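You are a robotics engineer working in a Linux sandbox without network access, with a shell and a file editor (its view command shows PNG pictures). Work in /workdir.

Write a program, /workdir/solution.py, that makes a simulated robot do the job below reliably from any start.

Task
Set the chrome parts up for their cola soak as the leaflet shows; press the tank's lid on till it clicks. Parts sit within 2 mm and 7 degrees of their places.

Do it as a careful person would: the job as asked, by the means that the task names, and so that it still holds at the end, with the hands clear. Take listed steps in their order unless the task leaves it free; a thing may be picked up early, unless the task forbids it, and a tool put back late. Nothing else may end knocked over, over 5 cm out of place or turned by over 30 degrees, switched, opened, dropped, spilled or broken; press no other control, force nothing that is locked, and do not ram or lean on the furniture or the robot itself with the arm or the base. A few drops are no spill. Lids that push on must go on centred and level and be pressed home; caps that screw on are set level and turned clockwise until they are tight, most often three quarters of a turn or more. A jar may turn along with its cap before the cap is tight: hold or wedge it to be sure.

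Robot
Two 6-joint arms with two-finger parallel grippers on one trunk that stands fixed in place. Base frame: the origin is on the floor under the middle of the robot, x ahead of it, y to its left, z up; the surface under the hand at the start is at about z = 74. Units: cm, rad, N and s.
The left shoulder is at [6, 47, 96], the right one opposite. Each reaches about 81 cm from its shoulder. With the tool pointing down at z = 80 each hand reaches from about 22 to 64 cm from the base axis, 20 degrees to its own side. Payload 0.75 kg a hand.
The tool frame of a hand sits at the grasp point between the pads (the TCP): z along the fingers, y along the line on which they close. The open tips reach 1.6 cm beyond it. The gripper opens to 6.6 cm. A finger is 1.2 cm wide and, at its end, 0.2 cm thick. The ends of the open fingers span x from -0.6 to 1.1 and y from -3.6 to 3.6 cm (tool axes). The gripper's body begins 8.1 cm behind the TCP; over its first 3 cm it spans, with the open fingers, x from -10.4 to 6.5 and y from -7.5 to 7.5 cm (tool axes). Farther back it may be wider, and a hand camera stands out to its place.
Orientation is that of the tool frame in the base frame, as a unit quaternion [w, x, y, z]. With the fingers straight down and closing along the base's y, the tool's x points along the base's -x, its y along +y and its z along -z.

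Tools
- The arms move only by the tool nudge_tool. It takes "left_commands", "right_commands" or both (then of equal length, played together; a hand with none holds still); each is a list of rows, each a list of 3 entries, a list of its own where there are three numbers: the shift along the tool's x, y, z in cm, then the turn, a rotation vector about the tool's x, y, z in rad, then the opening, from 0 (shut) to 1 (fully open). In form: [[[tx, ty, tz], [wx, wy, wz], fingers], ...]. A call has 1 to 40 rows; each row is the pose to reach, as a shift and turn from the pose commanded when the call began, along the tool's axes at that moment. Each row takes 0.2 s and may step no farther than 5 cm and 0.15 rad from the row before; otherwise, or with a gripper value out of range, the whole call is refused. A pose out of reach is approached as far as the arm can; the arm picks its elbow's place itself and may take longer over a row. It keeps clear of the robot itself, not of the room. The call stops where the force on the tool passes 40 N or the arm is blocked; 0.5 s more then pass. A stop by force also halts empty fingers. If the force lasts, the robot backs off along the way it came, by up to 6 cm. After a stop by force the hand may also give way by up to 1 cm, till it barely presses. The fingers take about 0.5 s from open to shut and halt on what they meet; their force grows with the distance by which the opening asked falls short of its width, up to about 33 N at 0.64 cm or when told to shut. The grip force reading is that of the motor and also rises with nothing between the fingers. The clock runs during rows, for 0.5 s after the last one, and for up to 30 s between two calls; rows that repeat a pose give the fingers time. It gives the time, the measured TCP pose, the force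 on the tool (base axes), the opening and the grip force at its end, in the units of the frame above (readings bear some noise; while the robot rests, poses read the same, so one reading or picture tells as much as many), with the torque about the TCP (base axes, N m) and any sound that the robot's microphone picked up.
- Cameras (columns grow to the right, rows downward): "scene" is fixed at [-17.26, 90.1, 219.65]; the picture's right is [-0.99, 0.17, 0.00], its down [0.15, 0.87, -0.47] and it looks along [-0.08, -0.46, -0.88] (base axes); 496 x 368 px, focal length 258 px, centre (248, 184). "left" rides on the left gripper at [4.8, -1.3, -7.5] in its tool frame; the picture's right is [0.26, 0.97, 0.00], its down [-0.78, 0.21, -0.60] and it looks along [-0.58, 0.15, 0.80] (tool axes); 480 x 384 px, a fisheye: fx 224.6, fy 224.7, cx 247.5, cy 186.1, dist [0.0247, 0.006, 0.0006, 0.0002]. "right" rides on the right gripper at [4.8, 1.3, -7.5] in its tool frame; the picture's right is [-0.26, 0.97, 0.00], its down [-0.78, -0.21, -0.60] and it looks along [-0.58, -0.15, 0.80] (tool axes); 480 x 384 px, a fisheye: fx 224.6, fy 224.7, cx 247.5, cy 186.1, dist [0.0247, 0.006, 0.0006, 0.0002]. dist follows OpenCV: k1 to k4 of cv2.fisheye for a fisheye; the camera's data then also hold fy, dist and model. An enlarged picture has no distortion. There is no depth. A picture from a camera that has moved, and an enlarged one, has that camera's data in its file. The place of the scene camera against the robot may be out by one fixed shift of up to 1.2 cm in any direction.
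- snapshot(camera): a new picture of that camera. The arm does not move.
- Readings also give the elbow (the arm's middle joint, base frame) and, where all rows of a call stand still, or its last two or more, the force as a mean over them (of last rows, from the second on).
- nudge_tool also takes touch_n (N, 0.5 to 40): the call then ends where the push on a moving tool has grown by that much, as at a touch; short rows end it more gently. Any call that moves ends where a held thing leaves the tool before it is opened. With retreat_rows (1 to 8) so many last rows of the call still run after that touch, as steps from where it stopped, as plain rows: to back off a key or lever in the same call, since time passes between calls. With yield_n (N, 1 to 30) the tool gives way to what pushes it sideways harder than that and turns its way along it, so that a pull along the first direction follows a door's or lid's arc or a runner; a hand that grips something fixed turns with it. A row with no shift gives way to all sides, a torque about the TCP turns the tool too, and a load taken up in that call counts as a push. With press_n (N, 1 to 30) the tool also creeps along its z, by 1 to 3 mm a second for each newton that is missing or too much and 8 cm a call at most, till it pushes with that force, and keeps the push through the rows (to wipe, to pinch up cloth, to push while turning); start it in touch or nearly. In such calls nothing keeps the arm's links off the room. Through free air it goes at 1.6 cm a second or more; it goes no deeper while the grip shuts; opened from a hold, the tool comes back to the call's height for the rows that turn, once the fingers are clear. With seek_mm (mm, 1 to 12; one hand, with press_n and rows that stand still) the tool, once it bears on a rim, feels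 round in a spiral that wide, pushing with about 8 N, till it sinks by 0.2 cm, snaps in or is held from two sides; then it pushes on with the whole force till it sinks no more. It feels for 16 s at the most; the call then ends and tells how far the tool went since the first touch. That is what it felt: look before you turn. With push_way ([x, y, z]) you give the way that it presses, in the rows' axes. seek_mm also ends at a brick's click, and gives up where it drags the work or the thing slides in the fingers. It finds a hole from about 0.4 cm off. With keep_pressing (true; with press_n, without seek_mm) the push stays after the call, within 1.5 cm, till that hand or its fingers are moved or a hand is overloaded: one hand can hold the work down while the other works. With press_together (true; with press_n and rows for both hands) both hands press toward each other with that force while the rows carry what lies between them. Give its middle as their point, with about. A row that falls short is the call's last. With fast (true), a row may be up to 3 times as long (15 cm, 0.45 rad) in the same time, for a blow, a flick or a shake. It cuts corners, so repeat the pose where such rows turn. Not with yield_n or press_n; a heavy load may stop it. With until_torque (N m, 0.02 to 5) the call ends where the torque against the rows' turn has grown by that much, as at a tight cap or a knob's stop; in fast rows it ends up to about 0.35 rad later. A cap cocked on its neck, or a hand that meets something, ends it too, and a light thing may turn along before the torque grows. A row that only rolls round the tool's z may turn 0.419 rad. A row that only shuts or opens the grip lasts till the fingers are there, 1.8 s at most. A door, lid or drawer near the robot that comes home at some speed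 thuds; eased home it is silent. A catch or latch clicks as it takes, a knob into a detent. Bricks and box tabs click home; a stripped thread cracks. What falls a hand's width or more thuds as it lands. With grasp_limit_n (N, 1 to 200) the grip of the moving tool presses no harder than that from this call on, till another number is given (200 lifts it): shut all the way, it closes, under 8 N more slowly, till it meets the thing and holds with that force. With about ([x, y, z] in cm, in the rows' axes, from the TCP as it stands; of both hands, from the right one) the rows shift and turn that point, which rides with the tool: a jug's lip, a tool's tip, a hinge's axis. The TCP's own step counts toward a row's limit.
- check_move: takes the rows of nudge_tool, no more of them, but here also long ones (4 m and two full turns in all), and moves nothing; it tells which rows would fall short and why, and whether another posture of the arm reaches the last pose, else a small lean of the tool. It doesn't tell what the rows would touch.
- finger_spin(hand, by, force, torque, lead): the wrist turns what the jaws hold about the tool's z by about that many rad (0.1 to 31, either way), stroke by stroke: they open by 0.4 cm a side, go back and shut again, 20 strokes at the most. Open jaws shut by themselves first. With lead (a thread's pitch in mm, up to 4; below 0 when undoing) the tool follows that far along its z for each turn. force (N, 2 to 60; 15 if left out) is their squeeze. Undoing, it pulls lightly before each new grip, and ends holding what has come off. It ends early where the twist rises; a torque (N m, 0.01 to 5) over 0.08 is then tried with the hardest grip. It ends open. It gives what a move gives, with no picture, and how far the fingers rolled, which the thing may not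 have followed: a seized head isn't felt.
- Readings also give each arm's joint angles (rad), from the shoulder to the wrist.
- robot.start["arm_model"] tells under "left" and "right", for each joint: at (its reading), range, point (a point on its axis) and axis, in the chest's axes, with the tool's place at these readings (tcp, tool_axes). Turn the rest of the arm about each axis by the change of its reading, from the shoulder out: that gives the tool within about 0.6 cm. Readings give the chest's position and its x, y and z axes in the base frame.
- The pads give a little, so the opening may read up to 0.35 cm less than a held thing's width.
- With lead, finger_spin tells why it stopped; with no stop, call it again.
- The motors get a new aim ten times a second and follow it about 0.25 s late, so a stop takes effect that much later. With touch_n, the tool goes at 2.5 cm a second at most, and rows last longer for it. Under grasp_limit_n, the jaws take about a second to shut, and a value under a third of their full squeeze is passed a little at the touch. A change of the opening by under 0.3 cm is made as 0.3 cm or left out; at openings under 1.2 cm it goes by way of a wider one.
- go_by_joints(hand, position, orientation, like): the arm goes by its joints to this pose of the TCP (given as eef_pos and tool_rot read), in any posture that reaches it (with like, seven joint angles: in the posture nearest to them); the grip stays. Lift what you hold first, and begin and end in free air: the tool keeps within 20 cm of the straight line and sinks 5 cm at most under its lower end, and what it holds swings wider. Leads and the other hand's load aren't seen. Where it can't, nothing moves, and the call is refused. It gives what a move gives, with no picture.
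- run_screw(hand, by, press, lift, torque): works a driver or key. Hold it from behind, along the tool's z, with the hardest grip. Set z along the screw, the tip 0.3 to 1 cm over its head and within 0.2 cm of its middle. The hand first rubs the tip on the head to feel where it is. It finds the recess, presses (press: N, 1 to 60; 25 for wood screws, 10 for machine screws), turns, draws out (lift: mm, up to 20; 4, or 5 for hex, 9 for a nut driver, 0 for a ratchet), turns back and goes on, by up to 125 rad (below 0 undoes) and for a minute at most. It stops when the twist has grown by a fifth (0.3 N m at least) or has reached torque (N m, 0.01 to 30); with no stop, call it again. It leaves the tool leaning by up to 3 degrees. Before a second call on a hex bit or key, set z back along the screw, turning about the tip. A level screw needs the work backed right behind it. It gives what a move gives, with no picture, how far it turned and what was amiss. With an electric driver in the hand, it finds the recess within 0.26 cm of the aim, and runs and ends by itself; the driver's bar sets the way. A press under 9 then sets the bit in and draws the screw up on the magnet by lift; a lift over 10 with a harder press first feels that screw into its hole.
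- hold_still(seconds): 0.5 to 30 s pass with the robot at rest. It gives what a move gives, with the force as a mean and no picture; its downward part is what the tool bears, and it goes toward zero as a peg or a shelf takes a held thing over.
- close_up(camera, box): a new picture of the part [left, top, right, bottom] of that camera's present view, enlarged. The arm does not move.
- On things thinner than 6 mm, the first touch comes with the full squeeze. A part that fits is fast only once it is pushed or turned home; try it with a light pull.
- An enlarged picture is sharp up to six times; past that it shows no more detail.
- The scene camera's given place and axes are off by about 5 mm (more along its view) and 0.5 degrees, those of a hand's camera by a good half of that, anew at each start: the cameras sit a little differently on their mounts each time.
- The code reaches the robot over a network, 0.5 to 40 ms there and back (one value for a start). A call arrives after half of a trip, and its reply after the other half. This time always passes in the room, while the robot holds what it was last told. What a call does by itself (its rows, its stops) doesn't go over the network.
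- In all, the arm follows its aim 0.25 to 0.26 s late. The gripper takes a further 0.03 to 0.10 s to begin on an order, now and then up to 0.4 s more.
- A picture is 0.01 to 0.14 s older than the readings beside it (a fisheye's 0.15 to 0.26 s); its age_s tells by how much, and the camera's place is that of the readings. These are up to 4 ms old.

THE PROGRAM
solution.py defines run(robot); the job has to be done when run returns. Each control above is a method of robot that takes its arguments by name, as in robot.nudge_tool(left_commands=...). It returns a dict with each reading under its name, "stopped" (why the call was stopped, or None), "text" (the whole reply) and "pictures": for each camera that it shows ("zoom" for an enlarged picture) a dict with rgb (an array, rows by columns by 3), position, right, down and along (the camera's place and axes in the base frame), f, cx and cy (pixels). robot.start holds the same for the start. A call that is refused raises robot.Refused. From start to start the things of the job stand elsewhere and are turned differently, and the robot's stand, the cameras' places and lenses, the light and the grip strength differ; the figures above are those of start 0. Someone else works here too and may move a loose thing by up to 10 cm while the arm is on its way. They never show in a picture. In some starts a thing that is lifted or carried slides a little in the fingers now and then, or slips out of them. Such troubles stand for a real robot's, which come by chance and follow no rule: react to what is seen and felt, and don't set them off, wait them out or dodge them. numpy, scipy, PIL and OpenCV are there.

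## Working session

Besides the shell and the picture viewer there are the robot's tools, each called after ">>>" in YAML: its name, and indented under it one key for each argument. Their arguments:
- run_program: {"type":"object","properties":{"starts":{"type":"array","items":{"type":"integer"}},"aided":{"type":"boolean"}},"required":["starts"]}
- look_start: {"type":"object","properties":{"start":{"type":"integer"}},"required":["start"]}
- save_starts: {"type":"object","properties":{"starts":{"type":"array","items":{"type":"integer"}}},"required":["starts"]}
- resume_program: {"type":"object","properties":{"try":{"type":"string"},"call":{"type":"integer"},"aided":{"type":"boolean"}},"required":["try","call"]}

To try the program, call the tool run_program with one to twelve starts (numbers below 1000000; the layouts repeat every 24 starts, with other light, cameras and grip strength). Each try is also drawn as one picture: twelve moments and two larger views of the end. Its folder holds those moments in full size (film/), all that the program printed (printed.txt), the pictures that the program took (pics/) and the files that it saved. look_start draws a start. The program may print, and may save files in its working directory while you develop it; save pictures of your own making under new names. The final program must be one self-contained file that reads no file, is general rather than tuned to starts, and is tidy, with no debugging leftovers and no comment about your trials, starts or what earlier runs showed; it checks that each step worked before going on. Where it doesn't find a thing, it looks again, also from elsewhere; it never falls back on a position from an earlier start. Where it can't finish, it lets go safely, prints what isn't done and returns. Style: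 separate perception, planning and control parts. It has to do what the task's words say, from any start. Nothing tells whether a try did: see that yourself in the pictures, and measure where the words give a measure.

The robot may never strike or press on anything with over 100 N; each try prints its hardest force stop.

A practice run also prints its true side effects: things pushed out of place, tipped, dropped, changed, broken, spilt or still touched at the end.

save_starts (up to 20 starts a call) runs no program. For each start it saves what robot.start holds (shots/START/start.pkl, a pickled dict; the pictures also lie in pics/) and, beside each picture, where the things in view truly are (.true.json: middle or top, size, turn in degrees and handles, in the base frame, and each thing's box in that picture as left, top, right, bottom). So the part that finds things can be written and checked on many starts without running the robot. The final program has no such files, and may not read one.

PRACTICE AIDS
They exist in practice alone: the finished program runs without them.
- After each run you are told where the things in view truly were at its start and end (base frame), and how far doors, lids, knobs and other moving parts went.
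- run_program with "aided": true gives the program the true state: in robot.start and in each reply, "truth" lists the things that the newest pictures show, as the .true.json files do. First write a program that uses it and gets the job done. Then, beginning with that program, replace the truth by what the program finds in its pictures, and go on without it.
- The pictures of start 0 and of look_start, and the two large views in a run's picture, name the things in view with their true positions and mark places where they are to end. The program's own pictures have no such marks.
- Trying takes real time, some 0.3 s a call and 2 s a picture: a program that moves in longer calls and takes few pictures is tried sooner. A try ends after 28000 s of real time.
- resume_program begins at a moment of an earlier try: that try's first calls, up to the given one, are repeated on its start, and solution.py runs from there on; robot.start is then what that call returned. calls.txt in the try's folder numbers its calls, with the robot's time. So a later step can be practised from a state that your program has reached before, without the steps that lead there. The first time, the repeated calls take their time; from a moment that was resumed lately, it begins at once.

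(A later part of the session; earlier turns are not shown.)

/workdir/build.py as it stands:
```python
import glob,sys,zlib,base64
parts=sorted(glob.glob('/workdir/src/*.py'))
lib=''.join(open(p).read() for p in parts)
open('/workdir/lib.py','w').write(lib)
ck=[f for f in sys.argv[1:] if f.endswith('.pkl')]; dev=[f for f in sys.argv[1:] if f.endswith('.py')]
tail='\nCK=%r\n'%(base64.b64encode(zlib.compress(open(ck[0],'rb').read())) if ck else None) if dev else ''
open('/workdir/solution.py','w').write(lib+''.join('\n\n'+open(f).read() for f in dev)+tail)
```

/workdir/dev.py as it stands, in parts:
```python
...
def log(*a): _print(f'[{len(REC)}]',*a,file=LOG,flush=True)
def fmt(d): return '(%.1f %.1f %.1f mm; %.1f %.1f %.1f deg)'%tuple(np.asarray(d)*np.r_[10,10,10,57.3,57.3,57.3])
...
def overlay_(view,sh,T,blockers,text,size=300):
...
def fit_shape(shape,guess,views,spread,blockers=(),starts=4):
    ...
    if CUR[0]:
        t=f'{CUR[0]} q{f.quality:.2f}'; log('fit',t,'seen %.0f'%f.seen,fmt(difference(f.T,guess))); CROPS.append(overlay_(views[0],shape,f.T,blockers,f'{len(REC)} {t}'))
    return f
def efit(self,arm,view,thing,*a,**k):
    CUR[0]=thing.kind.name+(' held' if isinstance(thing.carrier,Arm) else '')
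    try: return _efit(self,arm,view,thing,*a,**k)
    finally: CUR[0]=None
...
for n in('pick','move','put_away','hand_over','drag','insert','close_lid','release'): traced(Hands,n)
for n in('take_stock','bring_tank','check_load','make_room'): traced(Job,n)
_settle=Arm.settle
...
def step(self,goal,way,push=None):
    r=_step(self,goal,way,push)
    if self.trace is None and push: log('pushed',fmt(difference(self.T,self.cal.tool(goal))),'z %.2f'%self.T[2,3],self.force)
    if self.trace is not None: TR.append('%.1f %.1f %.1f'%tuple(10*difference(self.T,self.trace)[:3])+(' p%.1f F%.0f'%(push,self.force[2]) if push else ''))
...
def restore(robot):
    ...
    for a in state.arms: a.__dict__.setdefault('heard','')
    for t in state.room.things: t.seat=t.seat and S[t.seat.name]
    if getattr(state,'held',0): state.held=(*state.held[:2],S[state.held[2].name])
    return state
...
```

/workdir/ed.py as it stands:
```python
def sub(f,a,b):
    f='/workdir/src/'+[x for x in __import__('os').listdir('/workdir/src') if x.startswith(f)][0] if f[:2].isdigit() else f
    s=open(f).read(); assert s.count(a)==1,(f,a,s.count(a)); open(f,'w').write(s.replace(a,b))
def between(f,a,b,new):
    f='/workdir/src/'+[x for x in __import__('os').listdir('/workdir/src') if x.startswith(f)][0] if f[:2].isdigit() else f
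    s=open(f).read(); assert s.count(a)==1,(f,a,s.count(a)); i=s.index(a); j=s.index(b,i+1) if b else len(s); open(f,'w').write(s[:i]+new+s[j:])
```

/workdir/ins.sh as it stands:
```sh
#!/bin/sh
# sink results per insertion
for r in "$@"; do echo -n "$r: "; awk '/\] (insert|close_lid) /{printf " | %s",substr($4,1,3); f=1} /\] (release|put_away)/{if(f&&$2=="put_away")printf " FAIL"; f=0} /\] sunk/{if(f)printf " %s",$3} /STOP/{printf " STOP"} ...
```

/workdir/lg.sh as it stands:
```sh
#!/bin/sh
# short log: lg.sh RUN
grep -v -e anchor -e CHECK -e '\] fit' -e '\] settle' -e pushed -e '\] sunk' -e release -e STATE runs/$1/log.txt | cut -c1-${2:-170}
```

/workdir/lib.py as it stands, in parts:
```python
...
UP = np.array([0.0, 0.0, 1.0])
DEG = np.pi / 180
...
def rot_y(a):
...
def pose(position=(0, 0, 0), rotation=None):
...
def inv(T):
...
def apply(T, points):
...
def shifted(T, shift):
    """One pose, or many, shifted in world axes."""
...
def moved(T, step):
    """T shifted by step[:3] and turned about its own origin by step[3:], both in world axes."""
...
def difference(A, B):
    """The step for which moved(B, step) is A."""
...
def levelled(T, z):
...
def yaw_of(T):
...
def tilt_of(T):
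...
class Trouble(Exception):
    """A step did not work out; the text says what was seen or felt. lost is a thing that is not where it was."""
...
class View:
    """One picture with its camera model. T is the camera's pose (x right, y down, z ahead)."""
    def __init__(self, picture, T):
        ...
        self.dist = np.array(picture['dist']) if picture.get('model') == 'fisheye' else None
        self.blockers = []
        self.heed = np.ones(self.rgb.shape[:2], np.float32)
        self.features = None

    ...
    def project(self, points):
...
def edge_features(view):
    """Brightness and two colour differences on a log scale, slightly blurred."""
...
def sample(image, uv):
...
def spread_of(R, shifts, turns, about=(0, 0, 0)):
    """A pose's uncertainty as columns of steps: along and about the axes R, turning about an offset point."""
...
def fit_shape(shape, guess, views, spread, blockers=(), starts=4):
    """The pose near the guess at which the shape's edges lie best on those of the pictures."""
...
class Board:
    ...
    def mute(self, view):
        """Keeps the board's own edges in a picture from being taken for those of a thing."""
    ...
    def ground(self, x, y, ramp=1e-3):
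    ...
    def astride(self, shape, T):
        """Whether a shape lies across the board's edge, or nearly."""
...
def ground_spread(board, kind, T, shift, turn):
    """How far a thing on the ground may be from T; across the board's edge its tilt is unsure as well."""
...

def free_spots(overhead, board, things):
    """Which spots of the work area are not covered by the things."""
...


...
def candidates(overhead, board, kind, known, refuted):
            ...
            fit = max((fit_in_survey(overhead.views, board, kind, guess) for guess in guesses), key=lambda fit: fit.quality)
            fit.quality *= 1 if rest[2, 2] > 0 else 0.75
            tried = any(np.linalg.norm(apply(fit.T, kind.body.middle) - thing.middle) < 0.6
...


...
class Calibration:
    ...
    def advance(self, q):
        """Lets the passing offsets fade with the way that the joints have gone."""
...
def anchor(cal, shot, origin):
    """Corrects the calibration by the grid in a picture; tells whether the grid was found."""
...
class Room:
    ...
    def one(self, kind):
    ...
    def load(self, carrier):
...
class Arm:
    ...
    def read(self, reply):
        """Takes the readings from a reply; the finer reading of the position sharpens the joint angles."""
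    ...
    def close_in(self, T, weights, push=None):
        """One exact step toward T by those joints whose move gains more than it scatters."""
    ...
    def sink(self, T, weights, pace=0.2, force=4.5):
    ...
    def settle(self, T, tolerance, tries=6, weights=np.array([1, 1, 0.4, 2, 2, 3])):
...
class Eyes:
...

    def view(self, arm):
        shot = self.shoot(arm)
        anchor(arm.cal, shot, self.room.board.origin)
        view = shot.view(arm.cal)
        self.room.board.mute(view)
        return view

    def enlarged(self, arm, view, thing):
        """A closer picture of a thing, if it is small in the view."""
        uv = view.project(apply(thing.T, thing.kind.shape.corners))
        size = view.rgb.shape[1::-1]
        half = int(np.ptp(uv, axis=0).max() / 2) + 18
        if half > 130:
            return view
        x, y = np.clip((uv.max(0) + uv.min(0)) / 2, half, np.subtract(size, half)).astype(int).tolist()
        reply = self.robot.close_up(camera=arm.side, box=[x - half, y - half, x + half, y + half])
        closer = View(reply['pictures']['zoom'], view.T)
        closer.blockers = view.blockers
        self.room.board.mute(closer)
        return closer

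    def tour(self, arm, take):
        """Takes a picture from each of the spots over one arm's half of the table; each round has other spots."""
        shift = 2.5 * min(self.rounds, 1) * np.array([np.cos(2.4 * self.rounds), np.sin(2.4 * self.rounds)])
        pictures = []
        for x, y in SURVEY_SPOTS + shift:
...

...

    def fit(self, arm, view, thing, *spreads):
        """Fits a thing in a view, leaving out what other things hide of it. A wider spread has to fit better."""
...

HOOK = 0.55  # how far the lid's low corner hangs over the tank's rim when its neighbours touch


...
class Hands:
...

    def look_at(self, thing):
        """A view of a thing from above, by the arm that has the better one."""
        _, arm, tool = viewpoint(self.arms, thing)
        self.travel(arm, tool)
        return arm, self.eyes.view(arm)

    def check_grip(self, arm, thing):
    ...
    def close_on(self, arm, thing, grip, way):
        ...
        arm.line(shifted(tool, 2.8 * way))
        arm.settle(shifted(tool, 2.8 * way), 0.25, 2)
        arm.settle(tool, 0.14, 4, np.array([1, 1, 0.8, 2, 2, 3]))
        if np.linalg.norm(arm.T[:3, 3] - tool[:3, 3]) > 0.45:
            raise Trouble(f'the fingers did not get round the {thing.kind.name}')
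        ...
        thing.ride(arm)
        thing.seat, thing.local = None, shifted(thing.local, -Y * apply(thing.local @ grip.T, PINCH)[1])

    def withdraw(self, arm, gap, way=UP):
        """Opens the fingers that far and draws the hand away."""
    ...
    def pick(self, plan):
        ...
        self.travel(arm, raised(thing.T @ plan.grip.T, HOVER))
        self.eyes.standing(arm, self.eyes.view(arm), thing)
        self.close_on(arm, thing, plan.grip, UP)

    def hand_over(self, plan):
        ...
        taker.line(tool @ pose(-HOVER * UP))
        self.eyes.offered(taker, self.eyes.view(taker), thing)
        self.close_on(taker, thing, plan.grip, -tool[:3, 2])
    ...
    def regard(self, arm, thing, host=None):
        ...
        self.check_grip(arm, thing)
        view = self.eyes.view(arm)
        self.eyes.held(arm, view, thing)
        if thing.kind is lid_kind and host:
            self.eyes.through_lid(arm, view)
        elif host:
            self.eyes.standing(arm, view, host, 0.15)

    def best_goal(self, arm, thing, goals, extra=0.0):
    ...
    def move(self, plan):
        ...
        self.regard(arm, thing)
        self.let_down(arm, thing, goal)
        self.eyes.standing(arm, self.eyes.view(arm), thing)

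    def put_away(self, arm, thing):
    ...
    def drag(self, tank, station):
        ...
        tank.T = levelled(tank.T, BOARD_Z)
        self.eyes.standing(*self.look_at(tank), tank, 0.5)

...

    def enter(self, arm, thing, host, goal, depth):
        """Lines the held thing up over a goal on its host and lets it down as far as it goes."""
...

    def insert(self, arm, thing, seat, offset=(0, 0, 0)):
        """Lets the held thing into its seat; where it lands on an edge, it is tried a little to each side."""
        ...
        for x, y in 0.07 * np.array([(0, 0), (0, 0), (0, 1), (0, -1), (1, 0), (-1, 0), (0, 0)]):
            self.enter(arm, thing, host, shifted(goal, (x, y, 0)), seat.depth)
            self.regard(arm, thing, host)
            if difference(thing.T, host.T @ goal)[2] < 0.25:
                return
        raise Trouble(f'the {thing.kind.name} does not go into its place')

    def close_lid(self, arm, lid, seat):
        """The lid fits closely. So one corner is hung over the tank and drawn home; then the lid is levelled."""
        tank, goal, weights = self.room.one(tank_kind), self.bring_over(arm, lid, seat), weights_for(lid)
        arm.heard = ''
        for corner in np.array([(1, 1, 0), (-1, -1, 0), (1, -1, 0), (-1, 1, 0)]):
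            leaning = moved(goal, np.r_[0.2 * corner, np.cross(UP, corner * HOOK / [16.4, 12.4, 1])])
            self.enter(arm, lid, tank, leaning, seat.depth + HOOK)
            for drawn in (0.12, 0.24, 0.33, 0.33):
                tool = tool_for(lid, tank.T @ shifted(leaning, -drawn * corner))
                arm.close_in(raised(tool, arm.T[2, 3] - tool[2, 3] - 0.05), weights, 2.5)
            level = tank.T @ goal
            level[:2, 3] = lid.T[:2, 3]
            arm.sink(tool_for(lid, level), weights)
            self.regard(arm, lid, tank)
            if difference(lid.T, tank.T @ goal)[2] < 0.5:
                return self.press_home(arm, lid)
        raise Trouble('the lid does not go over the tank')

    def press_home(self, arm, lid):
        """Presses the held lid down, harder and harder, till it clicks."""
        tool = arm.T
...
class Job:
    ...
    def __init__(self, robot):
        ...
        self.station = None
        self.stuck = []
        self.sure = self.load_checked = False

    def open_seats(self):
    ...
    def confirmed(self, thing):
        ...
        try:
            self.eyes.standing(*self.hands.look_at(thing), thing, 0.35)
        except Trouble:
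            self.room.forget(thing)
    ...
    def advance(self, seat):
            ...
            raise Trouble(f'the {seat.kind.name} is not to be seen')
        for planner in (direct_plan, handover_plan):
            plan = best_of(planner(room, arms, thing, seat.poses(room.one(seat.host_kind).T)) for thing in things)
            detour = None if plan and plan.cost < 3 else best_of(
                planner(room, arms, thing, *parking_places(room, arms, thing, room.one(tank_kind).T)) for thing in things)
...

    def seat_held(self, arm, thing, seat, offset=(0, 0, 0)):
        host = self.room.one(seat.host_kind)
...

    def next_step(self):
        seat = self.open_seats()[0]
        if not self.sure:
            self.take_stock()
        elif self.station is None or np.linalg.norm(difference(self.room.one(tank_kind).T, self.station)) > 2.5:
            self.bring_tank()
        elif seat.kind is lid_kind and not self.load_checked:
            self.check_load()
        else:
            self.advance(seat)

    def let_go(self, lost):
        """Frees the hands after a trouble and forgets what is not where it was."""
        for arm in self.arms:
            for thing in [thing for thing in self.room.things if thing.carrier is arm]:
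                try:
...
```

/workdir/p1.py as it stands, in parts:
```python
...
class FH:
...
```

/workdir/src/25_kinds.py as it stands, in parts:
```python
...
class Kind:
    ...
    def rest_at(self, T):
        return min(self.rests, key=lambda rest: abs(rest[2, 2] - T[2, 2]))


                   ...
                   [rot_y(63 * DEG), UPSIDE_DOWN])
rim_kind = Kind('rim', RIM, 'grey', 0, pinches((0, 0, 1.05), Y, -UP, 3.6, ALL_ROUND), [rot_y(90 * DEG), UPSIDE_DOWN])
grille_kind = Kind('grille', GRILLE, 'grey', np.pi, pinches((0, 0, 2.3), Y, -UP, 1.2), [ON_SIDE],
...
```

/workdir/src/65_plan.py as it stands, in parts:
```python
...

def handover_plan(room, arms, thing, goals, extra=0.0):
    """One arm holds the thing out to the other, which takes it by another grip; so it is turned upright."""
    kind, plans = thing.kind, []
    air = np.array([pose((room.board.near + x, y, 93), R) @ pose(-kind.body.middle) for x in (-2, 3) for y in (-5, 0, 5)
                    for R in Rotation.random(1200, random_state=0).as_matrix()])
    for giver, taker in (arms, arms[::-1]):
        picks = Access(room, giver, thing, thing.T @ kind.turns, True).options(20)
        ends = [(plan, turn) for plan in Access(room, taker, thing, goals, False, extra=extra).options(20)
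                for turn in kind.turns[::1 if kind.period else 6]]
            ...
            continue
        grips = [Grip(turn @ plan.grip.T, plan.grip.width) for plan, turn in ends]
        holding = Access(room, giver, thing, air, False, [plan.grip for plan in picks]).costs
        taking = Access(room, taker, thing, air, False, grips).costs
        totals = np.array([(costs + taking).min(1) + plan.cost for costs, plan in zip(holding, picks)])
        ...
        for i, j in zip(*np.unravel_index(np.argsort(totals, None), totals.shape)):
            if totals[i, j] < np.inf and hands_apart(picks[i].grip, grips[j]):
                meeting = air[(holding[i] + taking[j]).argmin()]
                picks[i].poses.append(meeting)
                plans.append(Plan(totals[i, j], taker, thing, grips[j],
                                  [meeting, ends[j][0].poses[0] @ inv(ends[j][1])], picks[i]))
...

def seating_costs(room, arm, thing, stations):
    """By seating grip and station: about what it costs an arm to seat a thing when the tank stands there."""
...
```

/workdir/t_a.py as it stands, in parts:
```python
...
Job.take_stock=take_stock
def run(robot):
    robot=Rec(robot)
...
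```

```bash
cd /workdir && cat > q9.py <<'EOF'
import re,glob,sys,numpy as np
for d in sorted(sum((glob.glob('runs/'+p) for p in sys.argv[1:]),[])):
    L=open(d+'/log.txt').read().split('\n'); out=[]; picks=0; first=False
    for i,l in enumerate(L):
        if '] pick' in l: picks+=1; first=True; tilt=l.split()[-1]
        if 'left the tool' in l and 'STOP' in l: out.append('SLIP@'+l.split()[0]+' '+re.search(r'row \d+',l).group(0))
        if 'held q' in l and 'held q' in L[i-1]:
            a,b=L[i-1],l; qa,qb=(float(re.search(r' q([\d.]+)',x).group(1)) for x in(a,b)); c=a if qa>=.9*qb else b
            v=np.array(re.findall(r'-?\d+\.\d',c[c.index('('):]),float)
            if np.linalg.norm(v[:3])>2.2 or np.linalg.norm(v[3:])>3: out.append('%s%s%s t%s %s'%(l.split()[0],l.split()[2],'*' if first else '',tilt,c[c.index('('):].replace(' mm','').replace(' deg','')))
            first=False
    print(d[5:],picks,'picks:',' '.join(out)[:900])
EOF
python3 q9.py '025*' '026*'
```

```text
025_start1 9 picks: 
025_start5 20 picks: SLIP@[144] row 6 SLIP@[411] row 9 [610]bumper* t8 (1.7 0.5 2.1; 1.4 -2.3 -1.1) [630]bumper t8 (-3.2 1.4 3.8; -1.7 4.6 -2.6) [697]bumper t8 (0.5 -3.1 8.2; -9.0 2.3 1.8)
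025_start9 14 picks: [390]bumper t2 (-3.0 1.7 3.5; -1.6 3.4 -3.3) [394]bumper t2 (-0.7 0.3 -2.2; 1.1 -0.0 -0.7)
026_start12 13 picks: [382]bumper t6 (-0.1 -0.7 4.6; -4.0 1.4 0.7) [650]bumper t6 (0.2 -1.4 1.8; -3.2 -0.1 0.1) SLIP@[734] row 16 [895]lid* t20 (0.1 -0.6 0.1; -0.1 -0.1 4.1)
026_start2 13 picks: [172]rack* t36 (3.1 0.8 -0.5; 0.9 -4.4 0.2)
026_start22 11 picks: [328]bumper* t0 (-0.1 1.3 -3.0; 3.1 -0.2 -0.2)
026_start3 0 picks: 
026_start4 11 picks: SLIP@[201] row 16
026_start6 80 picks: [606]bumper* t7 (3.4 -2.0 -8.8; -2.6 -7.0 0.6) [695]bumper* t7 (3.1 -1.4 -6.5; -3.4 -6.7 -1.0) SLIP@[1119] row 2 [2072]bumper* t7 (3.4 -1.8 -8.8; -4.0 -7.6 -0.6)
026_start7 80 picks: 
026_start8 14 picks: [380]grille* t13 (0.5 -1.5 -2.7; -3.5 -0.0 -0.6)
```

```bash
cd /workdir && cat > e3.py <<'EOF'
from ed import *
# ---- view
sub('30','''        self.blockers = []
        self.heed''','''        self.camera, self.blockers = None, []
        self.heed''')
# ---- detect
sub('45','''def free_spots(''','''def shows_spokes(view, T):
    """Whether the upper face of the rim at T shows five spokes."""
    angles = np.arange(80) * 2 * np.pi / 80
    rings = np.array([np.c_[r * np.cos(angles), r * np.sin(angles), np.full(80, 0.85)] for r in (0.75, 0.95, 1.15, 1.35)])
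    points = apply(T, RIM.middle) + np.sign(T[2, 2]) * rings @ T[:3, :3].T
    power = abs(np.fft.rfft(sample(edge_features(view), view.project(points))[..., 0].mean(0)) / 80) ** 2
    return power[[5, 10, 15]].sum() > 0.45 * (power[3:20].sum() + 1e-4)


def free_spots(''')
sub('45',"fit.quality *= 1 if rest[2, 2] > 0 else 0.75","fit.quality *= 1 if rest[2, 2] > 0.1 else 0.6 if kind is rim_kind else 0.85")
sub('25',"ALL_ROUND), [rot_y(90 * DEG), UPSIDE_DOWN])","ALL_ROUND), [rot_y(90 * DEG)])")
sub('25','''        return min(self.rests, key=lambda rest: abs(rest[2, 2] - T[2, 2]))
''','''        return min(self.rests + [UPSIDE_DOWN] * (not self.period), key=lambda rest: abs(rest[2, 2] - T[2, 2]))
''')
# ---- eyes
between('75','    def view(self, arm):','    def tour(','''    def view(self, arm):
        shot = self.shoot(arm)
        anchor(arm.cal, shot, self.room.board.origin)
        view = shot.view(arm.cal)
        view.camera = arm.side
        view.blockers += [(*part, 0.15) for other in self.arms if other is not arm
                          for part in hand_parts(other.T, other.opening)]
        self.room.board.mute(view)
        return view

    def enlarged(self, view, thing):
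        """A closer picture of a thing, if it is small in the view that a camera has now."""
        uv = view.project(apply(thing.T, thing.kind.shape.corners))
        size = view.rgb.shape[1::-1]
        half = int(np.ptp(uv, axis=0).max() / 2) + 18
        if half > 130:
            return view
        x, y = np.clip((uv.max(0) + uv.min(0)) / 2, half, np.subtract(size, half)).astype(int).tolist()
        reply = self.robot.close_up(camera=view.camera, box=[x - half, y - half, x + half, y + half])
        closer = View(reply['pictures']['zoom'], view.T)
        closer.blockers = view.blockers
        self.room.board.mute(closer)
        return closer

''')
between('75','    def fit(self',None,'''    def fit(self, views, thing, *spreads):
        """Fits a thing in views, leaving out what other things hide of it. A wider spread has to fit better."""
        blockers = [(LID_FRAME if other.kind is lid_kind else other.kind.body, other.T, 0.1)
                    for other in self.room.things if other is not thing and other.kind is not tank_kind]
        fits = [fit_shape(thing.kind.shape, thing.T, views, spread, blockers) for spread in spreads]
        return max(fits, key=lambda fit: fit.quality * 0.93 ** fits.index(fit))

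    def update(self, views, thing, *spreads):
        fit = self.fit(views, thing, *spreads)
        if fit.quality < SURE[thing.kind.colour]:
            raise Trouble(f'the {thing.kind.name} does not show where it should be', thing)
        thing.T = fit.T

    def standing(self, view, thing, *shifts):
        """Sharpens the pose of a thing that stands on the ground or on its host, within about these shifts."""
        board, upright = self.room.board, tilt_of(thing.T) < 0.5
        turns = [45 * shift / thing.kind.body.radius if thing.kind.period or not upright else 0.01 for shift in shifts]
        if thing.seat:
            thing.local = levelled(thing.local, thing.seat.local[2, 3])
        elif upright and not thing.carrier and not board.astride(thing.kind.body, thing.T):
            thing.T = levelled(thing.T, board.ground(*thing.T[:2, 3]))
        spreads = [spread_of(np.eye(3), (shift, shift, 0.04), (0.4, 0.4, turn)) if thing.carrier
                   else ground_spread(board, thing.kind, thing.T, shift, turn) for shift, turn in zip(shifts, turns)]
        self.update([self.enlarged(view, thing)], thing, *spreads)

    def face_of(self, views, rim):
        """A rim has the same outline either way up; its spokes tell which it is."""
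        if abs(rim.T[2, 2]) > 0.8 and any(shows_spokes(view, rim.T) for view in views) != (rim.T[2, 2] > 0):
            rim.T = rim.T @ pose(2 * RIM.middle, UPSIDE_DOWN)

    def contents(self, views, closer):
        """Measures the tank, the rack and its parts in views from two sides, which tell their heights as well."""
        tank, rack = self.room.one(tank_kind), self.room.one(rack_kind)
        self.update(views, tank, spread_of(np.eye(3), (0.2, 0.2, 0.04), (0.4, 0.4, 1)))
        self.update(closer, rack, spread_of(np.eye(3), (0.2, 0.2, 0.08), (0.6, 0.6, 1.2)))
        for part in self.room.load(rack):
            turn = 2 if part.kind.period else 0.01
            self.update(closer, part, spread_of(np.eye(3), (0.1, 0.1, 0.05), (1, 1, turn)),
                        spread_of(np.eye(3), (0.2, 0.2, 0.5), (4, 4, turn)))
            if part.kind is rim_kind:
                self.face_of(closer, part)

    def through_lid(self, view):
        """Sharpens the tank's pose by the rack in it, which shows through the lid's window."""
        tank, rack = self.room.one(tank_kind), self.room.one(rack_kind)
        fit = self.fit([self.enlarged(view, rack)], rack, spread_of(np.eye(3), (0.15, 0.15, 0.03), (0.3, 0.3, 1)))
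        if fit.quality < 0.12:
            raise Trouble('the tank does not show where it should be')
        tank.T = fit.T @ inv(rack.local)

    def held(self, view, thing):
        """Measures how a thing sits in the fingers; it may have slid along their faces."""
        tool = thing.carrier.T
        thing.local = moved(thing.gripped, difference(thing.local, thing.gripped) * [1, 0, 1, 0, 1, 0])
        spreads = [spread_of(tool[:3, :3], (shift, 0.03, shift), (1, turn, 1.2), apply(tool, PINCH) - thing.T[:3, 3])
                   for shift, turn in ((0.12, 2), (0.35, 8))]
        self.update([self.enlarged(view, thing)], thing, *spreads)

    def offered(self, view, thing):
        """Measures where a thing is that the other hand holds out."""
        self.update([self.enlarged(view, thing)], thing, spread_of(np.eye(3), 0.2, 1.5, thing.middle - thing.T[:3, 3]))
''')
# ---- hands
sub('80','''HOOK = 0.55  # how far the lid's low corner hangs over the tank's rim when its neighbours touch
''','''HOOK = 0.7  # how far the leaning lid's low corner is under its middle
''')
sub('80','''    def look_at(self, thing):
        """A view of a thing from above, by the arm that has the better one."""
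        _, arm, tool = viewpoint(self.arms, thing)
        self.travel(arm, tool)
        return arm, self.eyes.view(arm)
''','''    def look_at(self, thing, along=0.0):
        """A view of a thing from above, by the arm that has the better one."""
        _, arm, tool = viewpoint(self.arms, thing, along)
        self.travel(arm, tool)
        return self.eyes.view(arm)
''')
sub('80','''        arm.settle(shifted(tool, 2.8 * way), 0.25, 2)
''','''        arm.settle(shifted(tool, 2.8 * way), 0.25, 2)
        arm.settle(shifted(tool, 1.2 * way), 0.1 if approach_gap(grip) < grip.width + 1 else 0.2, 4)
''')
sub('80','''thing.local @ grip.T, PINCH)[1])
''','''thing.local @ grip.T, PINCH)[1])
        thing.gripped = thing.local
''')
sub('80','''        self.eyes.standing(arm, self.eyes.view(arm), thing)
        self.close_on(arm, thing, plan.grip, UP)
''','''        expected = thing.middle
        self.eyes.standing(self.eyes.view(arm), thing, 0.25, 0.8)
        if np.linalg.norm(thing.middle - expected) > 1:
            raise Trouble(f'the {thing.kind.name} is not quite where it was')
        self.close_on(arm, thing, plan.grip, UP)
''')
sub('80',"self.eyes.offered(taker, self.eyes.view(taker), thing)","self.eyes.offered(self.eyes.view(taker), thing)")
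sub('80','''        self.eyes.held(arm, view, thing)
        if thing.kind is lid_kind and host:
            self.eyes.through_lid(arm, view)
        elif host:
            self.eyes.standing(arm, view, host, 0.15)
''','''        self.eyes.held(view, thing)
        if thing.kind is lid_kind and host:
            self.eyes.through_lid(view)
        elif host:
            self.eyes.standing(view, host, 0.15)
''')
sub('80','''        self.let_down(arm, thing, goal)
        self.eyes.standing(arm, self.eyes.view(arm), thing)
''','''        self.let_down(arm, thing, goal)
        self.eyes.standing(self.eyes.view(arm), thing, 0.25)
''')
sub('80',"self.eyes.standing(*self.look_at(tank), tank, 0.5)","self.eyes.standing(self.look_at(tank), tank, 0.5)")
sub('80','''            if difference(thing.T, host.T @ goal)[2] < 0.25:
''','''            if thing.height_over(host.T @ goal) < max(0.4, 0.3 * seat.depth):
''')
between('80','    def close_lid(','    def press_home(','''    def close_lid(self, arm, lid, seat):
        """The lid fits closely. So one corner is hung over the tank and kept drawn home while the lid is levelled."""
        tank, goal, weights = self.room.one(tank_kind), self.bring_over(arm, lid, seat), weights_for(lid)
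        arm.heard = ''
        for corner in np.array([(1, 1, 0), (-1, -1, 0), (1, -1, 0), (-1, 1, 0)]):
            lean = np.cross(UP, corner * HOOK / [16.4, 12.4, 1])
            self.line_up(arm, lid, tank, moved(goal, np.r_[0.25 * corner, lean]), seat.depth + HOOK)
            for share, drawn in ((1, 0), (1, 0.2), (1, 0.2), (1, 0.2), (0.75, 0.2), (0.5, 0.2), (0.25, 0.2), (0, 0.15)):
                aim = tank.T @ moved(goal, np.r_[(seat.depth - 0.5 + share * HOOK) * UP, share * lean])
                aim[:2, 3] = lid.T[:2, 3] - drawn * (tank.T[:3, :3] @ corner)[:2]
                arm.close_in(tool_for(lid, aim), weights * [1, 1, 2, 1, 1, 1], 0)
            level = tank.T @ goal
            level[:2, 3] = lid.T[:2, 3]
            arm.sink(tool_for(lid, level), weights)
            self.regard(arm, lid, tank)
            if lid.height_over(tank.T @ goal) < 0.55:
                return self.press_home(arm, lid)
        raise Trouble('the lid does not go over the tank')

''')
between('80','    def enter(','    def insert(','''    def line_up(self, arm, thing, host, goal, depth):
        """Brings the held thing exactly over a goal on its host, just clear of it."""
        weights = weights_for(thing)
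        arm.settle(tool_for(thing, host.T @ goal, depth + 0.45), 0.1, 4, weights)
        self.regard(arm, thing, host)
        arm.settle(tool_for(thing, host.T @ goal, depth + 0.35), 0.06, 4, weights)

''')
sub('80','''            self.enter(arm, thing, host, shifted(goal, (x, y, 0)), seat.depth)
''','''            self.line_up(arm, thing, host, shifted(goal, (x, y, 0)), seat.depth)
            arm.sink(tool_for(thing, host.T @ shifted(goal, (x, y, 0))), weights_for(thing))
''')
# ---- job
sub('90','''            self.eyes.standing(*self.hands.look_at(thing), thing, 0.35)
''','''            view = self.hands.look_at(thing)
            self.eyes.standing(view, thing, 0.35)
            if thing.kind is rim_kind:
                self.eyes.face_of([self.eyes.enlarged(view, thing)], thing)
''')
between('90','        for planner in (direct_plan','    def seat_held','''        goals, station = seat.poses(room.one(seat.host_kind).T), room.one(tank_kind).T
        movable = [thing for thing in things if thing.detours < 3]
        for planner in (direct_plan, handover_plan):
            plan = best_of(planner(room, arms, thing, goals, grips=seat.kind.seating) for thing in things
                           if planner is direct_plan or seat.kind not in SLOTTED)
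            detour = None if plan and (plan.cost < 3 or plan.thing.detours) else best_of(
                planner(room, arms, thing, *parking_places(room, arms, thing, station)) for thing in movable)
            if detour and not (plan and plan.cost < detour.cost + DETOUR):
                detour.thing.detours += 1
                return self.hands.move(detour)
            if plan:
                self.hands.pick(plan)
                return self.seat_held(plan.arm, plan.thing, seat)
        for thing in things:
            thing.detours = 0
        self.make_room(things)

''')
sub('65','''def handover_plan(room, arms, thing, goals, extra=0.0):''','''def handover_plan(room, arms, thing, goals, extra=0.0, grips=None):''')
sub('65','''        ends = [(plan, turn) for plan in Access(room, taker, thing, goals, False, extra=extra).options(20)''','''        ends = [(plan, turn) for plan in Access(room, taker, thing, goals, False, grips, extra).options(20)''')
sub('65',"        grips = [Grip(turn @ plan.grip.T, plan.grip.width) for plan, turn in ends]","        takes = [Grip(turn @ plan.grip.T, plan.grip.width) for plan, turn in ends]")
sub('65',"taking = Access(room, taker, thing, air, False, grips).costs","taking = Access(room, taker, thing, air, False, takes).costs")
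sub('65',"hands_apart(picks[i].grip, grips[j])","hands_apart(picks[i].grip, takes[j])")
sub('65',"Plan(totals[i, j], taker, thing, grips[j],","Plan(totals[i, j], taker, thing, takes[j],")
sub('65','''def handover_plan(room, arms, thing, goals, extra=0.0, grips=None):''','''def handover_plan(room, arms, thing, goals, extra=0.0):''')
sub('65','''    kind, plans = thing.kind, []
''','''    kind, plans = thing.kind, []
    grips = [grip for grip in kind.grips if approach_gap(grip) > grip.width + 1]
''')
between('90','        for planner in (direct_plan','            detour = None','''        for planner in (direct_plan, handover_plan):
            plan = best_of(seating_plan(planner, room, arms, thing, goals) for thing in things)
''')
sub('65','''def seating_costs(''','''def seating_plan(planner, room, arms, thing, goals):
    """A plan that ends with the thing in its seat. A part for a slot is always picked from the ground for that."""
    if planner is direct_plan:
        return direct_plan(room, arms, thing, goals, grips=thing.kind.seating)
    return None if thing.kind in SLOTTED else planner(room, arms, thing, goals)


def seating_costs(''')
between('90','        view = self.eyes.view(arm)\n        if thing.kind is lid_kind','    def next_step','''        if thing.rides(self.room.one(rack_kind)) or thing.kind is rack_kind:
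            self.load_checked = False
            return
        view = self.eyes.view(arm)
        if thing.kind is lid_kind:
            self.eyes.through_lid(view)
        else:
            self.eyes.standing(view, host, 0.15)
        self.eyes.standing(view, thing, 0.15)

    def check_load(self):
        """Looks into the tank from two sides. A part that is not down in its place has to be seated anew."""
        tank, rack = self.room.one(tank_kind), self.room.one(rack_kind)
        views, closer = [], []
        for along in (-6, 6):
            views.append(self.hands.look_at(tank, along))
            closer.append(self.eyes.enlarged(views[-1], rack))
        self.eyes.contents(views, closer)
        for part in self.room.load(rack):
            if part.seat and part.height_over(rack.T @ part.seat.local) > 0.35:
                part.seat = None
        self.load_checked = True

    def centre_rack(self):
        """The rack has play in the tank, and may have shifted while it was loaded."""
        tank, rack = self.room.one(tank_kind), self.room.one(rack_kind)
        plan = direct_plan(self.room, self.arms, rack, SEATS[0].poses(tank.T))
        if plan is None or rack.detours > 7:
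            raise Trouble('the rack does not sit in the middle of the tank')
        self.bias = (self.bias - 0.6 * rack.local[:3, 3] * [1, 1, 0] * (rack.detours > 0)).clip(-0.15, 0.15)
        rack.detours += 1
        self.hands.pick(plan)
        self.seat_held(plan.arm, rack, SEATS[0], self.bias)

''')
between('90','    def next_step','    def let_go','''    def next_step(self):
        seat, tank, rack = self.open_seats()[0], self.room.one(tank_kind), self.room.one(rack_kind)
        if not self.sure:
            self.take_stock()
        elif self.station is None or np.linalg.norm(difference(tank.T, self.station)) > 2.5:
            self.bring_tank()
        elif seat in SEATS[1:6] and not self.load_checked:
            self.check_load()
        elif seat.kind is lid_kind and (np.linalg.norm(rack.local[:2, 3]) > 0.11 + 0.008 * rack.detours
                                        or abs(yaw_of(rack.local)) > 2.5 * DEG):
            self.centre_rack()
        else:
            self.advance(seat)

''')
sub('90','''        self.stuck = []
        self.sure''','''        self.stuck = []
        self.bias = np.zeros(3)
        self.sure''')
EOF
python3 e3.py && python3 build.py && python3 -c "import lib" && (time python3 p1.py 0 2 4 6 7 9 2>&1 | cut -c1-330)
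```

```text
0 st(44,8,12) | rac l1.6 rim l0.5 rim l0.6 gri l0.3 >bum r0.9(33,-2) bum l0.5 lid r3.5 fun r1.2 5s
2 >bum l0.9(31,8) >rim l0.9(41,18) st(44,4,12) | >rac l3.2(59,15) rac l2.4 rim l0.5 rim l0.8 gri l0.6 bum l0.4 lid r1.8 fun l0.3 4s
4 >bum r1.0(31,-2) st(44,2,12) | rac l0.4 rim l0.7 rim l1.1 gri l1.3 bum l1.3 lid r1.2 fun r0.5 3s
6 >rim l1.0(43,18) >bum r1.3(31,-12) st(44,2,12) | rac l0.4 rim l0.7 rim l1.1 gri l0.8 bum r2.9 lid r1.1 fun r0.5 4s
7 st(48,8,12) | rac l0.4 rim l0.5 rim l2.3 gri l0.4 >bum r1.2(31,-5) bum l1.2 lid r2.9 fun l0.2 4s
9 >fun l0.8(41,20) >gri r1.3(31,-5) st(44,4,-12) | rac l2.6 rim l0.6 rim l0.7 gri l0.9 >bum l3.3(handover r [41. -6. 92.])(29,-5) bum l0.6 lid r1.4 fun l0.2 7s
real	0m27.019s
user	0m24.381s
sys	0m2.820s
```

```bash
cd /workdir && python3 - <<'EOF'
from ed import *
sub('dev.py','''def efit(self,arm,view,thing,*a,**k):''','''def efit(self,views,thing,*a,**k):''')
sub('dev.py','''_efit(self,arm,view,thing,*a,**k)''','''_efit(self,views,thing,*a,**k)''')
sub('dev.py','''CROPS.append(overlay_(views[0],shape''','''CROPS.append(overlay_(views[-1],shape''')
sub('dev.py',"'check_load','make_room')","'check_load','centre_rack','make_room')")
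sub('dev.py',"if self.trace is None and push: log","if self.trace is None and push is not None and way.any(): log")
sub('dev.py',"'z %.2f'%self.T[2,3],self.force)","'at',self.T[:3,3],self.force)")
sub('t_a.py','''def run(robot):''','''_ho=Thing.height_over
def height_over(self,T):
    h=_ho(self,T); log('height',self.kind.name,'%.2f'%h,fmt(difference(self.T,T))); return h
Thing.height_over=height_over
def run(robot):''')
sub('dev.py',"    for t in state.room.things: t.seat=t.seat and S[t.seat.name]\n","    state.__dict__.setdefault('bias',np.zeros(3))\n    for t in state.room.things:\n        t.seat=t.seat and S[t.seat.name]; t.__dict__.setdefault('detours',0); t.__dict__.setdefault('gripped',t.local)\n")
EOF
(python3 p1.py 1 3 5 8 10 11 12 13 14 > /tmp/a.txt 2>&1 &  python3 p1.py 15 16 17 18 19 20 21 22 23 > /tmp/b.txt 2>&1; wait; cat /tmp/a.txt /tmp/b.txt | cut -c1-300); for r in 026_start22 026_start12 026_start8 026_start4 026_start2; do echo $r; grep -e "\] pick" runs/$r/log.txt | cut -d' ' -f1,3,4 | tr '\n' ' '; echo; done
```

```text
1 >gri r1.0(31,-5) st(44,2,12) | rac l1.0 rim l0.7 rim l1.1 gri l0.8 bum r2.8 lid r1.1 fun r0.5 3s
3 >fun l1.0(31,8) >rac l2.4(31,28) st(44,10,12) | rac l0.3 rim l0.5 rim l0.5 >gri r1.1(33,-5) gri l0.5 >bum r1.1(31,-5) bum l0.7 lid r4.0 fun l0.2 6s
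5 >gri l0.9(43,18) st(44,2,12) | rac l1.2 rim l0.8 rim l1.0 gri l0.7 bum r2.8 lid r1.2 fun r1.1 4s
8 >bum r0.9(33,-12) >gri r1.1(43,-32) st(44,-6,12) | rac l1.1 >rim l1.4(31,8) rim r0.5 >rim l2.1(31,10) rim r1.4 gri r0.5 bum r0.3 lid r0.6 fun r0.2 7s
10 >rac l1.1(31,22) >fun l1.1(45,20) st(44,2,12) | rac l0.2 rim l0.7 rim l1.4 gri l1.2 bum r2.8 lid r1.1 fun l0.3 5s
11 >gri l0.8(41,20) >rim r1.3(33,-2) st(44,4,12) | rac l1.0 rim l0.5 rim l1.0 gri l0.6 >bum r1.0(33,-2) bum l0.6 lid r1.7 fun r0.6 6s
12 >gri l0.6(45,20) >bum l0.9(31,2) >rac l2.8(59,18) st(44,4,12) | rac l1.1 rim l0.5 rim l0.7 gri l0.6 bum l0.4 lid r2.1 fun r1.6 5s
13 >gri r0.8(39,-15) >rim l1.5(49,15) st(46,0,-12) | rac l1.2 rim l2.2 >rim l1.1(47,25) rim l3.3 gri r1.4 bum l2.4 lid r1.3 fun r0.5 5s
14 >rim l0.9(41,18) >bum r1.0(45,-15) >gri l1.3(49,20) st(44,2,12) | rac l1.0 rim l0.7 rim l1.1 gri l0.8 bum r2.8 lid r1.8 fun r0.5 6s
15 >gri l0.7(39,18) >fun r1.2(31,0) st(44,2,12) | rac l0.2 rim l0.8 rim l1.0 gri l0.8 >bum r1.1(35,-15) bum r2.8 lid r1.1 fun l0.4 5s
16 >gri l0.9(31,12) >rim r1.1(35,-2) >rac l4.0(59,20) st(44,10,12) | rac l1.2 rim l0.5 rim l0.6 gri l0.3 >bum r1.2(29,-5) bum l0.6 lid r2.6 fun l0.8 6s
17 >bum l1.0(31,5) st(48,6,-12) | rac l0.6 rim l0.8 rim l1.1 gri l3.4 bum l0.3 lid r3.3 fun l0.3 5s
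18 >gri r0.9(39,-22) >rim r1.6(31,-10) st(44,0,-12) | rac l2.4 rim l1.3 rim r0.9 gri r1.3 bum l1.3 lid r1.5 fun l0.4 4s
19 >rim l0.7(41,20) st(44,6,12) | rac l2.6 rim l0.5 rim l0.8 gri l0.3 bum l0.5 lid r1.8 fun l0.2 3s
20 >gri l0.8(45,20) >rim r1.5(31,5) st(44,2,12) | rac l0.2 rim l0.7 rim l1.1 gri l0.8 bum l1.3 lid r1.2 fun r0.5 5s
21 >gri l0.6(39,25) >rac l1.9(29,18) st(44,8,-12) | rac l0.3 rim l0.5 rim l0.5 gri l0.3 >bum r1.2(31,-5) bum l0.7 lid r3.4 fun r1.2 6s
22 >bum l1.0(39,28) st(44,4,0) | rac l0.3 rim l0.5 rim l0.8 gri l0.7 bum l0.3 lid r2.1 fun r1.4 3s
23 >gri r1.0(31,-10) >rim r1.2(27,-2) st(44,-8,-12) | rac r1.5 rim r0.5 >rim l1.4(31,8) rim r0.5 gri r0.3 bum r0.3 lid r0.4 fun r0.2 4s
026_start22
[66] left bumper [97] left tank [121] left rack [164] left rim [214] left rim [264] left grille [312] left bumper [370] left rack [413] left rack [457] right lid [565] left funnel 
026_start12
[66] left grille [100] left bumper [131] right tank [157] left rack [201] left rim [251] left rim [298] left grille [344] left bumper [533] left bumper [718] left bumper [789] left bumper [879] right lid [987] left funnel 
026_start8
[66] right bumper [97] right grille [128] right tank [153] left rack [196] left rim [227] right rim [281] right rim [281] left rim [363] right grille [415] right bumper [471] right rack [512] right rack [554] right lid [643] right funnel 
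026_start4
[156] left grille [188] left rim [346] left tank [370] left rack [413] left rim [462] left rim [512] left grille [703] left bumper [703] right bumper [782] left rack [821] left rack 
026_start2
[66] left rim [98] left bumper [128] right tank [154] left rack [198] left rim [256] left rim [308] left grille [508] left grille [556] left bumper [613] left rack [657] right lid [823] right lid [942] left funnel 
```

```bash
cd /workdir && python3 build.py dev.py t_a.py
```

```text
(no output)
```

>>> run_program:
  starts: [2,6]

```text
start 2: the program ran to its end; ended at 779 s after 653 calls; force stops 0; side effects: none; picture: runs/027_start2/film.png
truly, at the start (base frame, cm): yellow soak rack middle [61.8, 17.7, 76.9], turned 178.0 degrees; large chrome rim middle [41.0, 27.3, 75.5], turned 54.0 degrees; large chrome rim middle [45.1, 6.3, 75.5], turned 105.0 degrees; large chrome grille middle [50.3, 22.8, 76.1], turned 93.0 degrees; long chrome bumper middle [35.8, 4.6, 75.8], turned -141.0 degrees; small red funnel middle [35.1, -4.9, 76.5], turned 63.0 degrees; blue tank lid middle [60.9, -29.5, 76.0], turned 72.0 degrees; wooden funnel stand middle [45.3, -25.5, 75.6], turned -90.0 degrees; glass soak tank middle [57.8, -4.0, 77.7], turned -90.0 degrees; shipping label middle [45.5, -48.0, 81.5], turned -90.0 degrees
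truly, at the end (base frame, cm): yellow soak rack middle [45.4, 2.6, 77.4], turned -84.0 degrees; large chrome rim middle [45.9, -2.1, 76.4], turned 168.0 degrees; large chrome rim middle [44.8, 7.2, 76.4], turned -118.0 degrees; large chrome grille middle [49.0, 3.0, 77.0], turned -83.0 degrees; long chrome bumper middle [41.8, 2.2, 76.8], turned -83.0 degrees; small red funnel middle [45.4, 2.7, 83.5], turned 13.0 degrees; blue tank lid middle [45.4, 2.7, 81.4], turned 97.0 degrees; shipping label middle [45.5, -48.0, 81.5], turned -90.0 degrees; wooden funnel stand middle [45.3, -25.5, 75.6], turned -90.0 degrees; label feeder middle [48.1, -48.0, 77.7], turned -90.0 degrees; teal club t-shirt middle [50.4, 49.1, 78.1], its own corners (two of the hem, then the upper outer ends) [[36.9, 53.5, 74.2], [50.5, 50.9, 74.1], [41.9, 41.5, 74.3], [43.5, 57.0, 74.1]], the middle of its top edge [64.4, 48.2, 74.9], 13% lying open; brown carton left wall middle [28.0, -64.0, 74.8], turned to 2.0 degrees (shut 90.0, open 0.0); brown carton left bottom flap middle [19.5, -64.0, 74.8], turned to 0.0 degrees (shut 90.0, open 0.0); brown carton left top flap middle [36.5, -64.0, 74.8], turned to 0.0 degrees (shut 90.0, open 0.0); brown carton middle [28.0, -67.5, 74.2], turned -90.0 degrees; brown carton front bottom flap middle [19.1, -67.5, 74.2], turned to 0.0 degrees (shut 90.0, open 0.0)
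truly, parts that move: brown carton left wall turns from 90 (shut) to 0 (open) degrees: 2 at the start, 2 to 2 on the way, 2 at the end; brown carton left bottom flap turns from 90 (shut) to 0 (open) degrees: 0 at the start, 0 to 0 on the way, 0 at the end; brown carton left top flap turns from 90 (shut) to 0 (open) degrees: 0 at the start, 0 to 0 on the way, 0 at the end; brown carton front bottom flap turns from 90 (shut) to 0 (open) degrees: 0 at the start, 0 to 0 on the way, 0 at the end; brown carton front top flap turns from 90 (shut) to 0 (open) degrees: 0 at the start, 0 to 0 on the way, 0 at the end

start 6: the program ran to its end; ended at 1143 s after 1031 calls; force stops 3, the hardest at 43 N; side effects: none; picture: runs/027_start6/film.png
truly, at the start (base frame, cm): yellow soak rack middle [59.3, 23.5, 76.9], turned -90.0 degrees; large chrome rim middle [42.9, 28.2, 75.5], turned -135.0 degrees; large chrome rim middle [46.9, 5.7, 75.5], turned -151.0 degrees; large chrome grille middle [31.4, -2.0, 75.5], turned -108.0 degrees; long chrome bumper middle [41.2, -4.9, 75.9], turned 149.0 degrees; small red funnel middle [37.1, -23.7, 76.5], turned -119.0 degrees; blue tank lid middle [59.8, -22.5, 76.0], turned -90.0 degrees; wooden funnel stand middle [45.3, -20.5, 75.6], turned -90.0 degrees; glass soak tank middle [57.8, 1.0, 77.7], turned -90.0 degrees; shipping label middle [45.5, -43.0, 81.5], turned -90.0 degrees; label feeder middle [48.1, -43.0, 77.7], turned -90.0 degrees; green project board middle [64.8, 1.0, 74.3], turned -90.0 degrees
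truly, at the end (base frame, cm): yellow soak rack middle [37.0, 1.3, 77.3], turned 86.0 degrees; large chrome rim middle [37.4, 6.0, 76.4], turned 174.0 degrees; large chrome rim middle [36.8, -3.4, 76.3], turned 162.0 degrees; large chrome grille middle [33.4, 1.6, 76.6], turned 86.0 degrees; long chrome bumper middle [45.5, 15.1, 75.9], turned 151.0 degrees; small red funnel middle [37.1, -23.7, 76.5], turned -119.0 degrees; blue tank lid middle [59.8, -22.5, 76.0], turned -90.0 degrees; shipping label middle [45.5, -43.0, 81.5], turned -90.0 degrees; label feeder middle [48.1, -43.0, 77.7], turned -90.0 degrees; wooden funnel stand middle [45.3, -20.5, 75.6], turned -90.0 degrees; brown carton left wall middle [28.0, -59.0, 74.8], turned to 2.0 degrees (shut 90.0, open 0.0); brown carton left bottom flap middle [19.5, -59.0, 74.8], turned to 0.0 degrees (shut 90.0, open 0.0); brown carton left top flap middle [36.5, -59.0, 74.8], turned to 0.0 degrees (shut 90.0, open 0.0); teal club t-shirt middle [50.5, 54.1, 78.1], its own corners (two of the hem, then the upper outer ends) [[36.9, 58.5, 74.2], [50.5, 55.9, 74.1], [41.9, 46.4, 74.3], [43.5, 62.0, 74.1]], the middle of its top edge [64.4, 53.2, 74.9], 13% lying open; brown carton middle [28.0, -62.5, 74.2], turned -90.0 degrees; brown carton front bottom flap middle [19.1, -62.5, 74.2], turned to 0.0 degrees (shut 90.0, open 0.0)
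truly, parts that move: brown carton left wall turns from 90 (shut) to 0 (open) degrees: 2 at the start, 2 to 2 on the way, 2 at the end; brown carton left bottom flap turns from 90 (shut) to 0 (open) degrees: 0 at the start, 0 to 0 on the way, 0 at the end; brown carton left top flap turns from 90 (shut) to 0 (open) degrees: 0 at the start, 0 to 0 on the way, 0 at the end; brown carton front bottom flap turns from 90 (shut) to 0 (open) degrees: 0 at the start, 0 to 0 on the way, 0 at the end; brown carton front top flap turns from 90 (shut) to 0 (open) degrees: 0 at the start, 0 to 0 on the way, 0 at the end
Trouble: the rack does not show where it should be
Trouble: the bumper does not go into its place
Trouble: the bumper does not go into its place
Not done: the grille into the short slot
Not done: the bumper into the long slot
Not done: the lid onto the tank
Not done: the funnel into the lid's neck
```

```bash
cd /workdir; ./ins.sh runs/027*; ./lg.sh 027_start6 190 | grep -v "height" | head -70
```

```text
runs/027_start2:  | rac 0.06 | rim 0.07 | rim 0.06 | gri 0.01 | bum 0.01 | rac -0.02 | lid 0.42 0.41 0.21 | fun 0.08
runs/027_start6:  | rac -0.03 | rim 0.03 | rim 0.09 | gri 0.24 | bum 0.47 -0.04 | bum FAIL | bum 2.84 2.84 2.88 2.90 STOP 2.97 2.93 STOP STOP 2.96 FAIL | bum 2.88 2.87 2.87 2.87 2.90 2.87 2.84 FAIL
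[0] take_stock
[68] STOCK ack(58.7 23.4 76.9 -90/0) lid(59.2 -22.6 76.0 90/0) nel(36.6 -23.8 76.5 0/5) ank(57.2 1.0 77.7 -90/0) and(44.7 -20.6 75.6 -1/0) rim(42.3 28.1 75.5 0/0) rim(46.3 5.7 75.5 -1/0) lle
[68] bring_tank
[68] move left rim 1.0 tilt 13
[68] pick left rim 1.0 tilt 13
[101] move right bumper 1.2 tilt 7
[101] pick right bumper 1.2 tilt 7
[134] drag tank 
[134] pick left tank 1.1 tilt 20
[160] pick left rack 0.4 tilt 20
[173] insert left rack rack 
[203] check_load
[213] pick left rim 0.7 tilt 0
[224] insert left rim rim 
[262] check_load
[272] pick left rim 1.1 tilt 20
[283] insert left rim rim 
[317] check_load
[327] pick left grille 0.7 tilt 13
[340] insert left grille grille 
[375] check_load
[385] move right bumper 1.1 tilt 6
[385] pick right bumper 1.1 tilt 6
[417] pick right bumper 3.2 tilt 6
[429] insert right bumper bumper 
[481] check_load
[493] pick left bumper 3.9 tilt 4
[507] insert left bumper bumper 
[514] put_away left bumper
[527] take_stock
[573] STOCK lid(59.2 -22.6 76.0 90/0) nel(36.6 -23.8 76.5 0/5) and(44.7 -20.6 75.6 -1/0) per(43.0 17.4 75.9 30/0) ank(36.7 1.6 77.6 -94/4) ack(36.5 1.4 77.3 -94/4) rim(36.3 -3.3 76.3 -94/5) 
[573] bring_tank
[573] check_load
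[584] pick left bumper 0.4 tilt 0
[600] insert left bumper bumper 
[692] STOP go_by_joints stopped (left hand): the force on the tool passed its limit at 42 N (the readings are from after the stop); the commanded pose is now the measured one
[727] STOP go_by_joints stopped (left hand): the force on the tool passed its limit at 43 N (the readings are from after the stop); the commanded pose is now the measured one
[729] STOP go_by_joints stopped (left hand): the force on the tool passed its limit at 43 N (the readings are from after the stop); the commanded pose is now the measured one
[736] put_away left bumper
[749] take_stock
[795] STOCK lid(59.2 -22.6 76.0 90/0) nel(36.6 -23.8 76.5 0/5) and(44.7 -20.6 75.6 -1/0) per(45.1 14.9 75.9 0/0) ank(36.7 1.6 77.6 -94/5) ack(36.4 1.4 77.2 -94/5) rim(36.2 -3.3 76.2 -94/5) r
[795] check_load
[806] pick left bumper 0.4 tilt 0
[824] insert left bumper bumper 
[960] put_away left bumper
[973] take_stock
[1019] STOCK lid(59.2 -22.6 76.0 90/0) nel(36.6 -23.8 76.5 0/5) and(44.7 -20.6 75.6 -1/0) per(45.0 14.9 75.9 -30/0) ank(36.7 1.6 77.6 -94/5) ack(36.4 1.3 77.2 -94/5) rim(36.1 -3.4 76.2 -94/5
[1019] check_load
[1030] make_room 
[1030] bring_tank
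[1030] make_room 
[1030] bring_tank
[1030] make_room 
[1030] bring_tank
[1030] make_room 
[1030] bring_tank
[1030] make_room 
[1030] bring_tank
[1030] make_room 
[1030] bring_tank
[1030] make_room 
[1030] bring_tank
[1030] make_room 
[1030] bring_tank
[1030] make_room 
[1030] bring_tank
[1030] make_room 
[1030] bring_tank
[1030] make_room 
[1030] bring_tank
```

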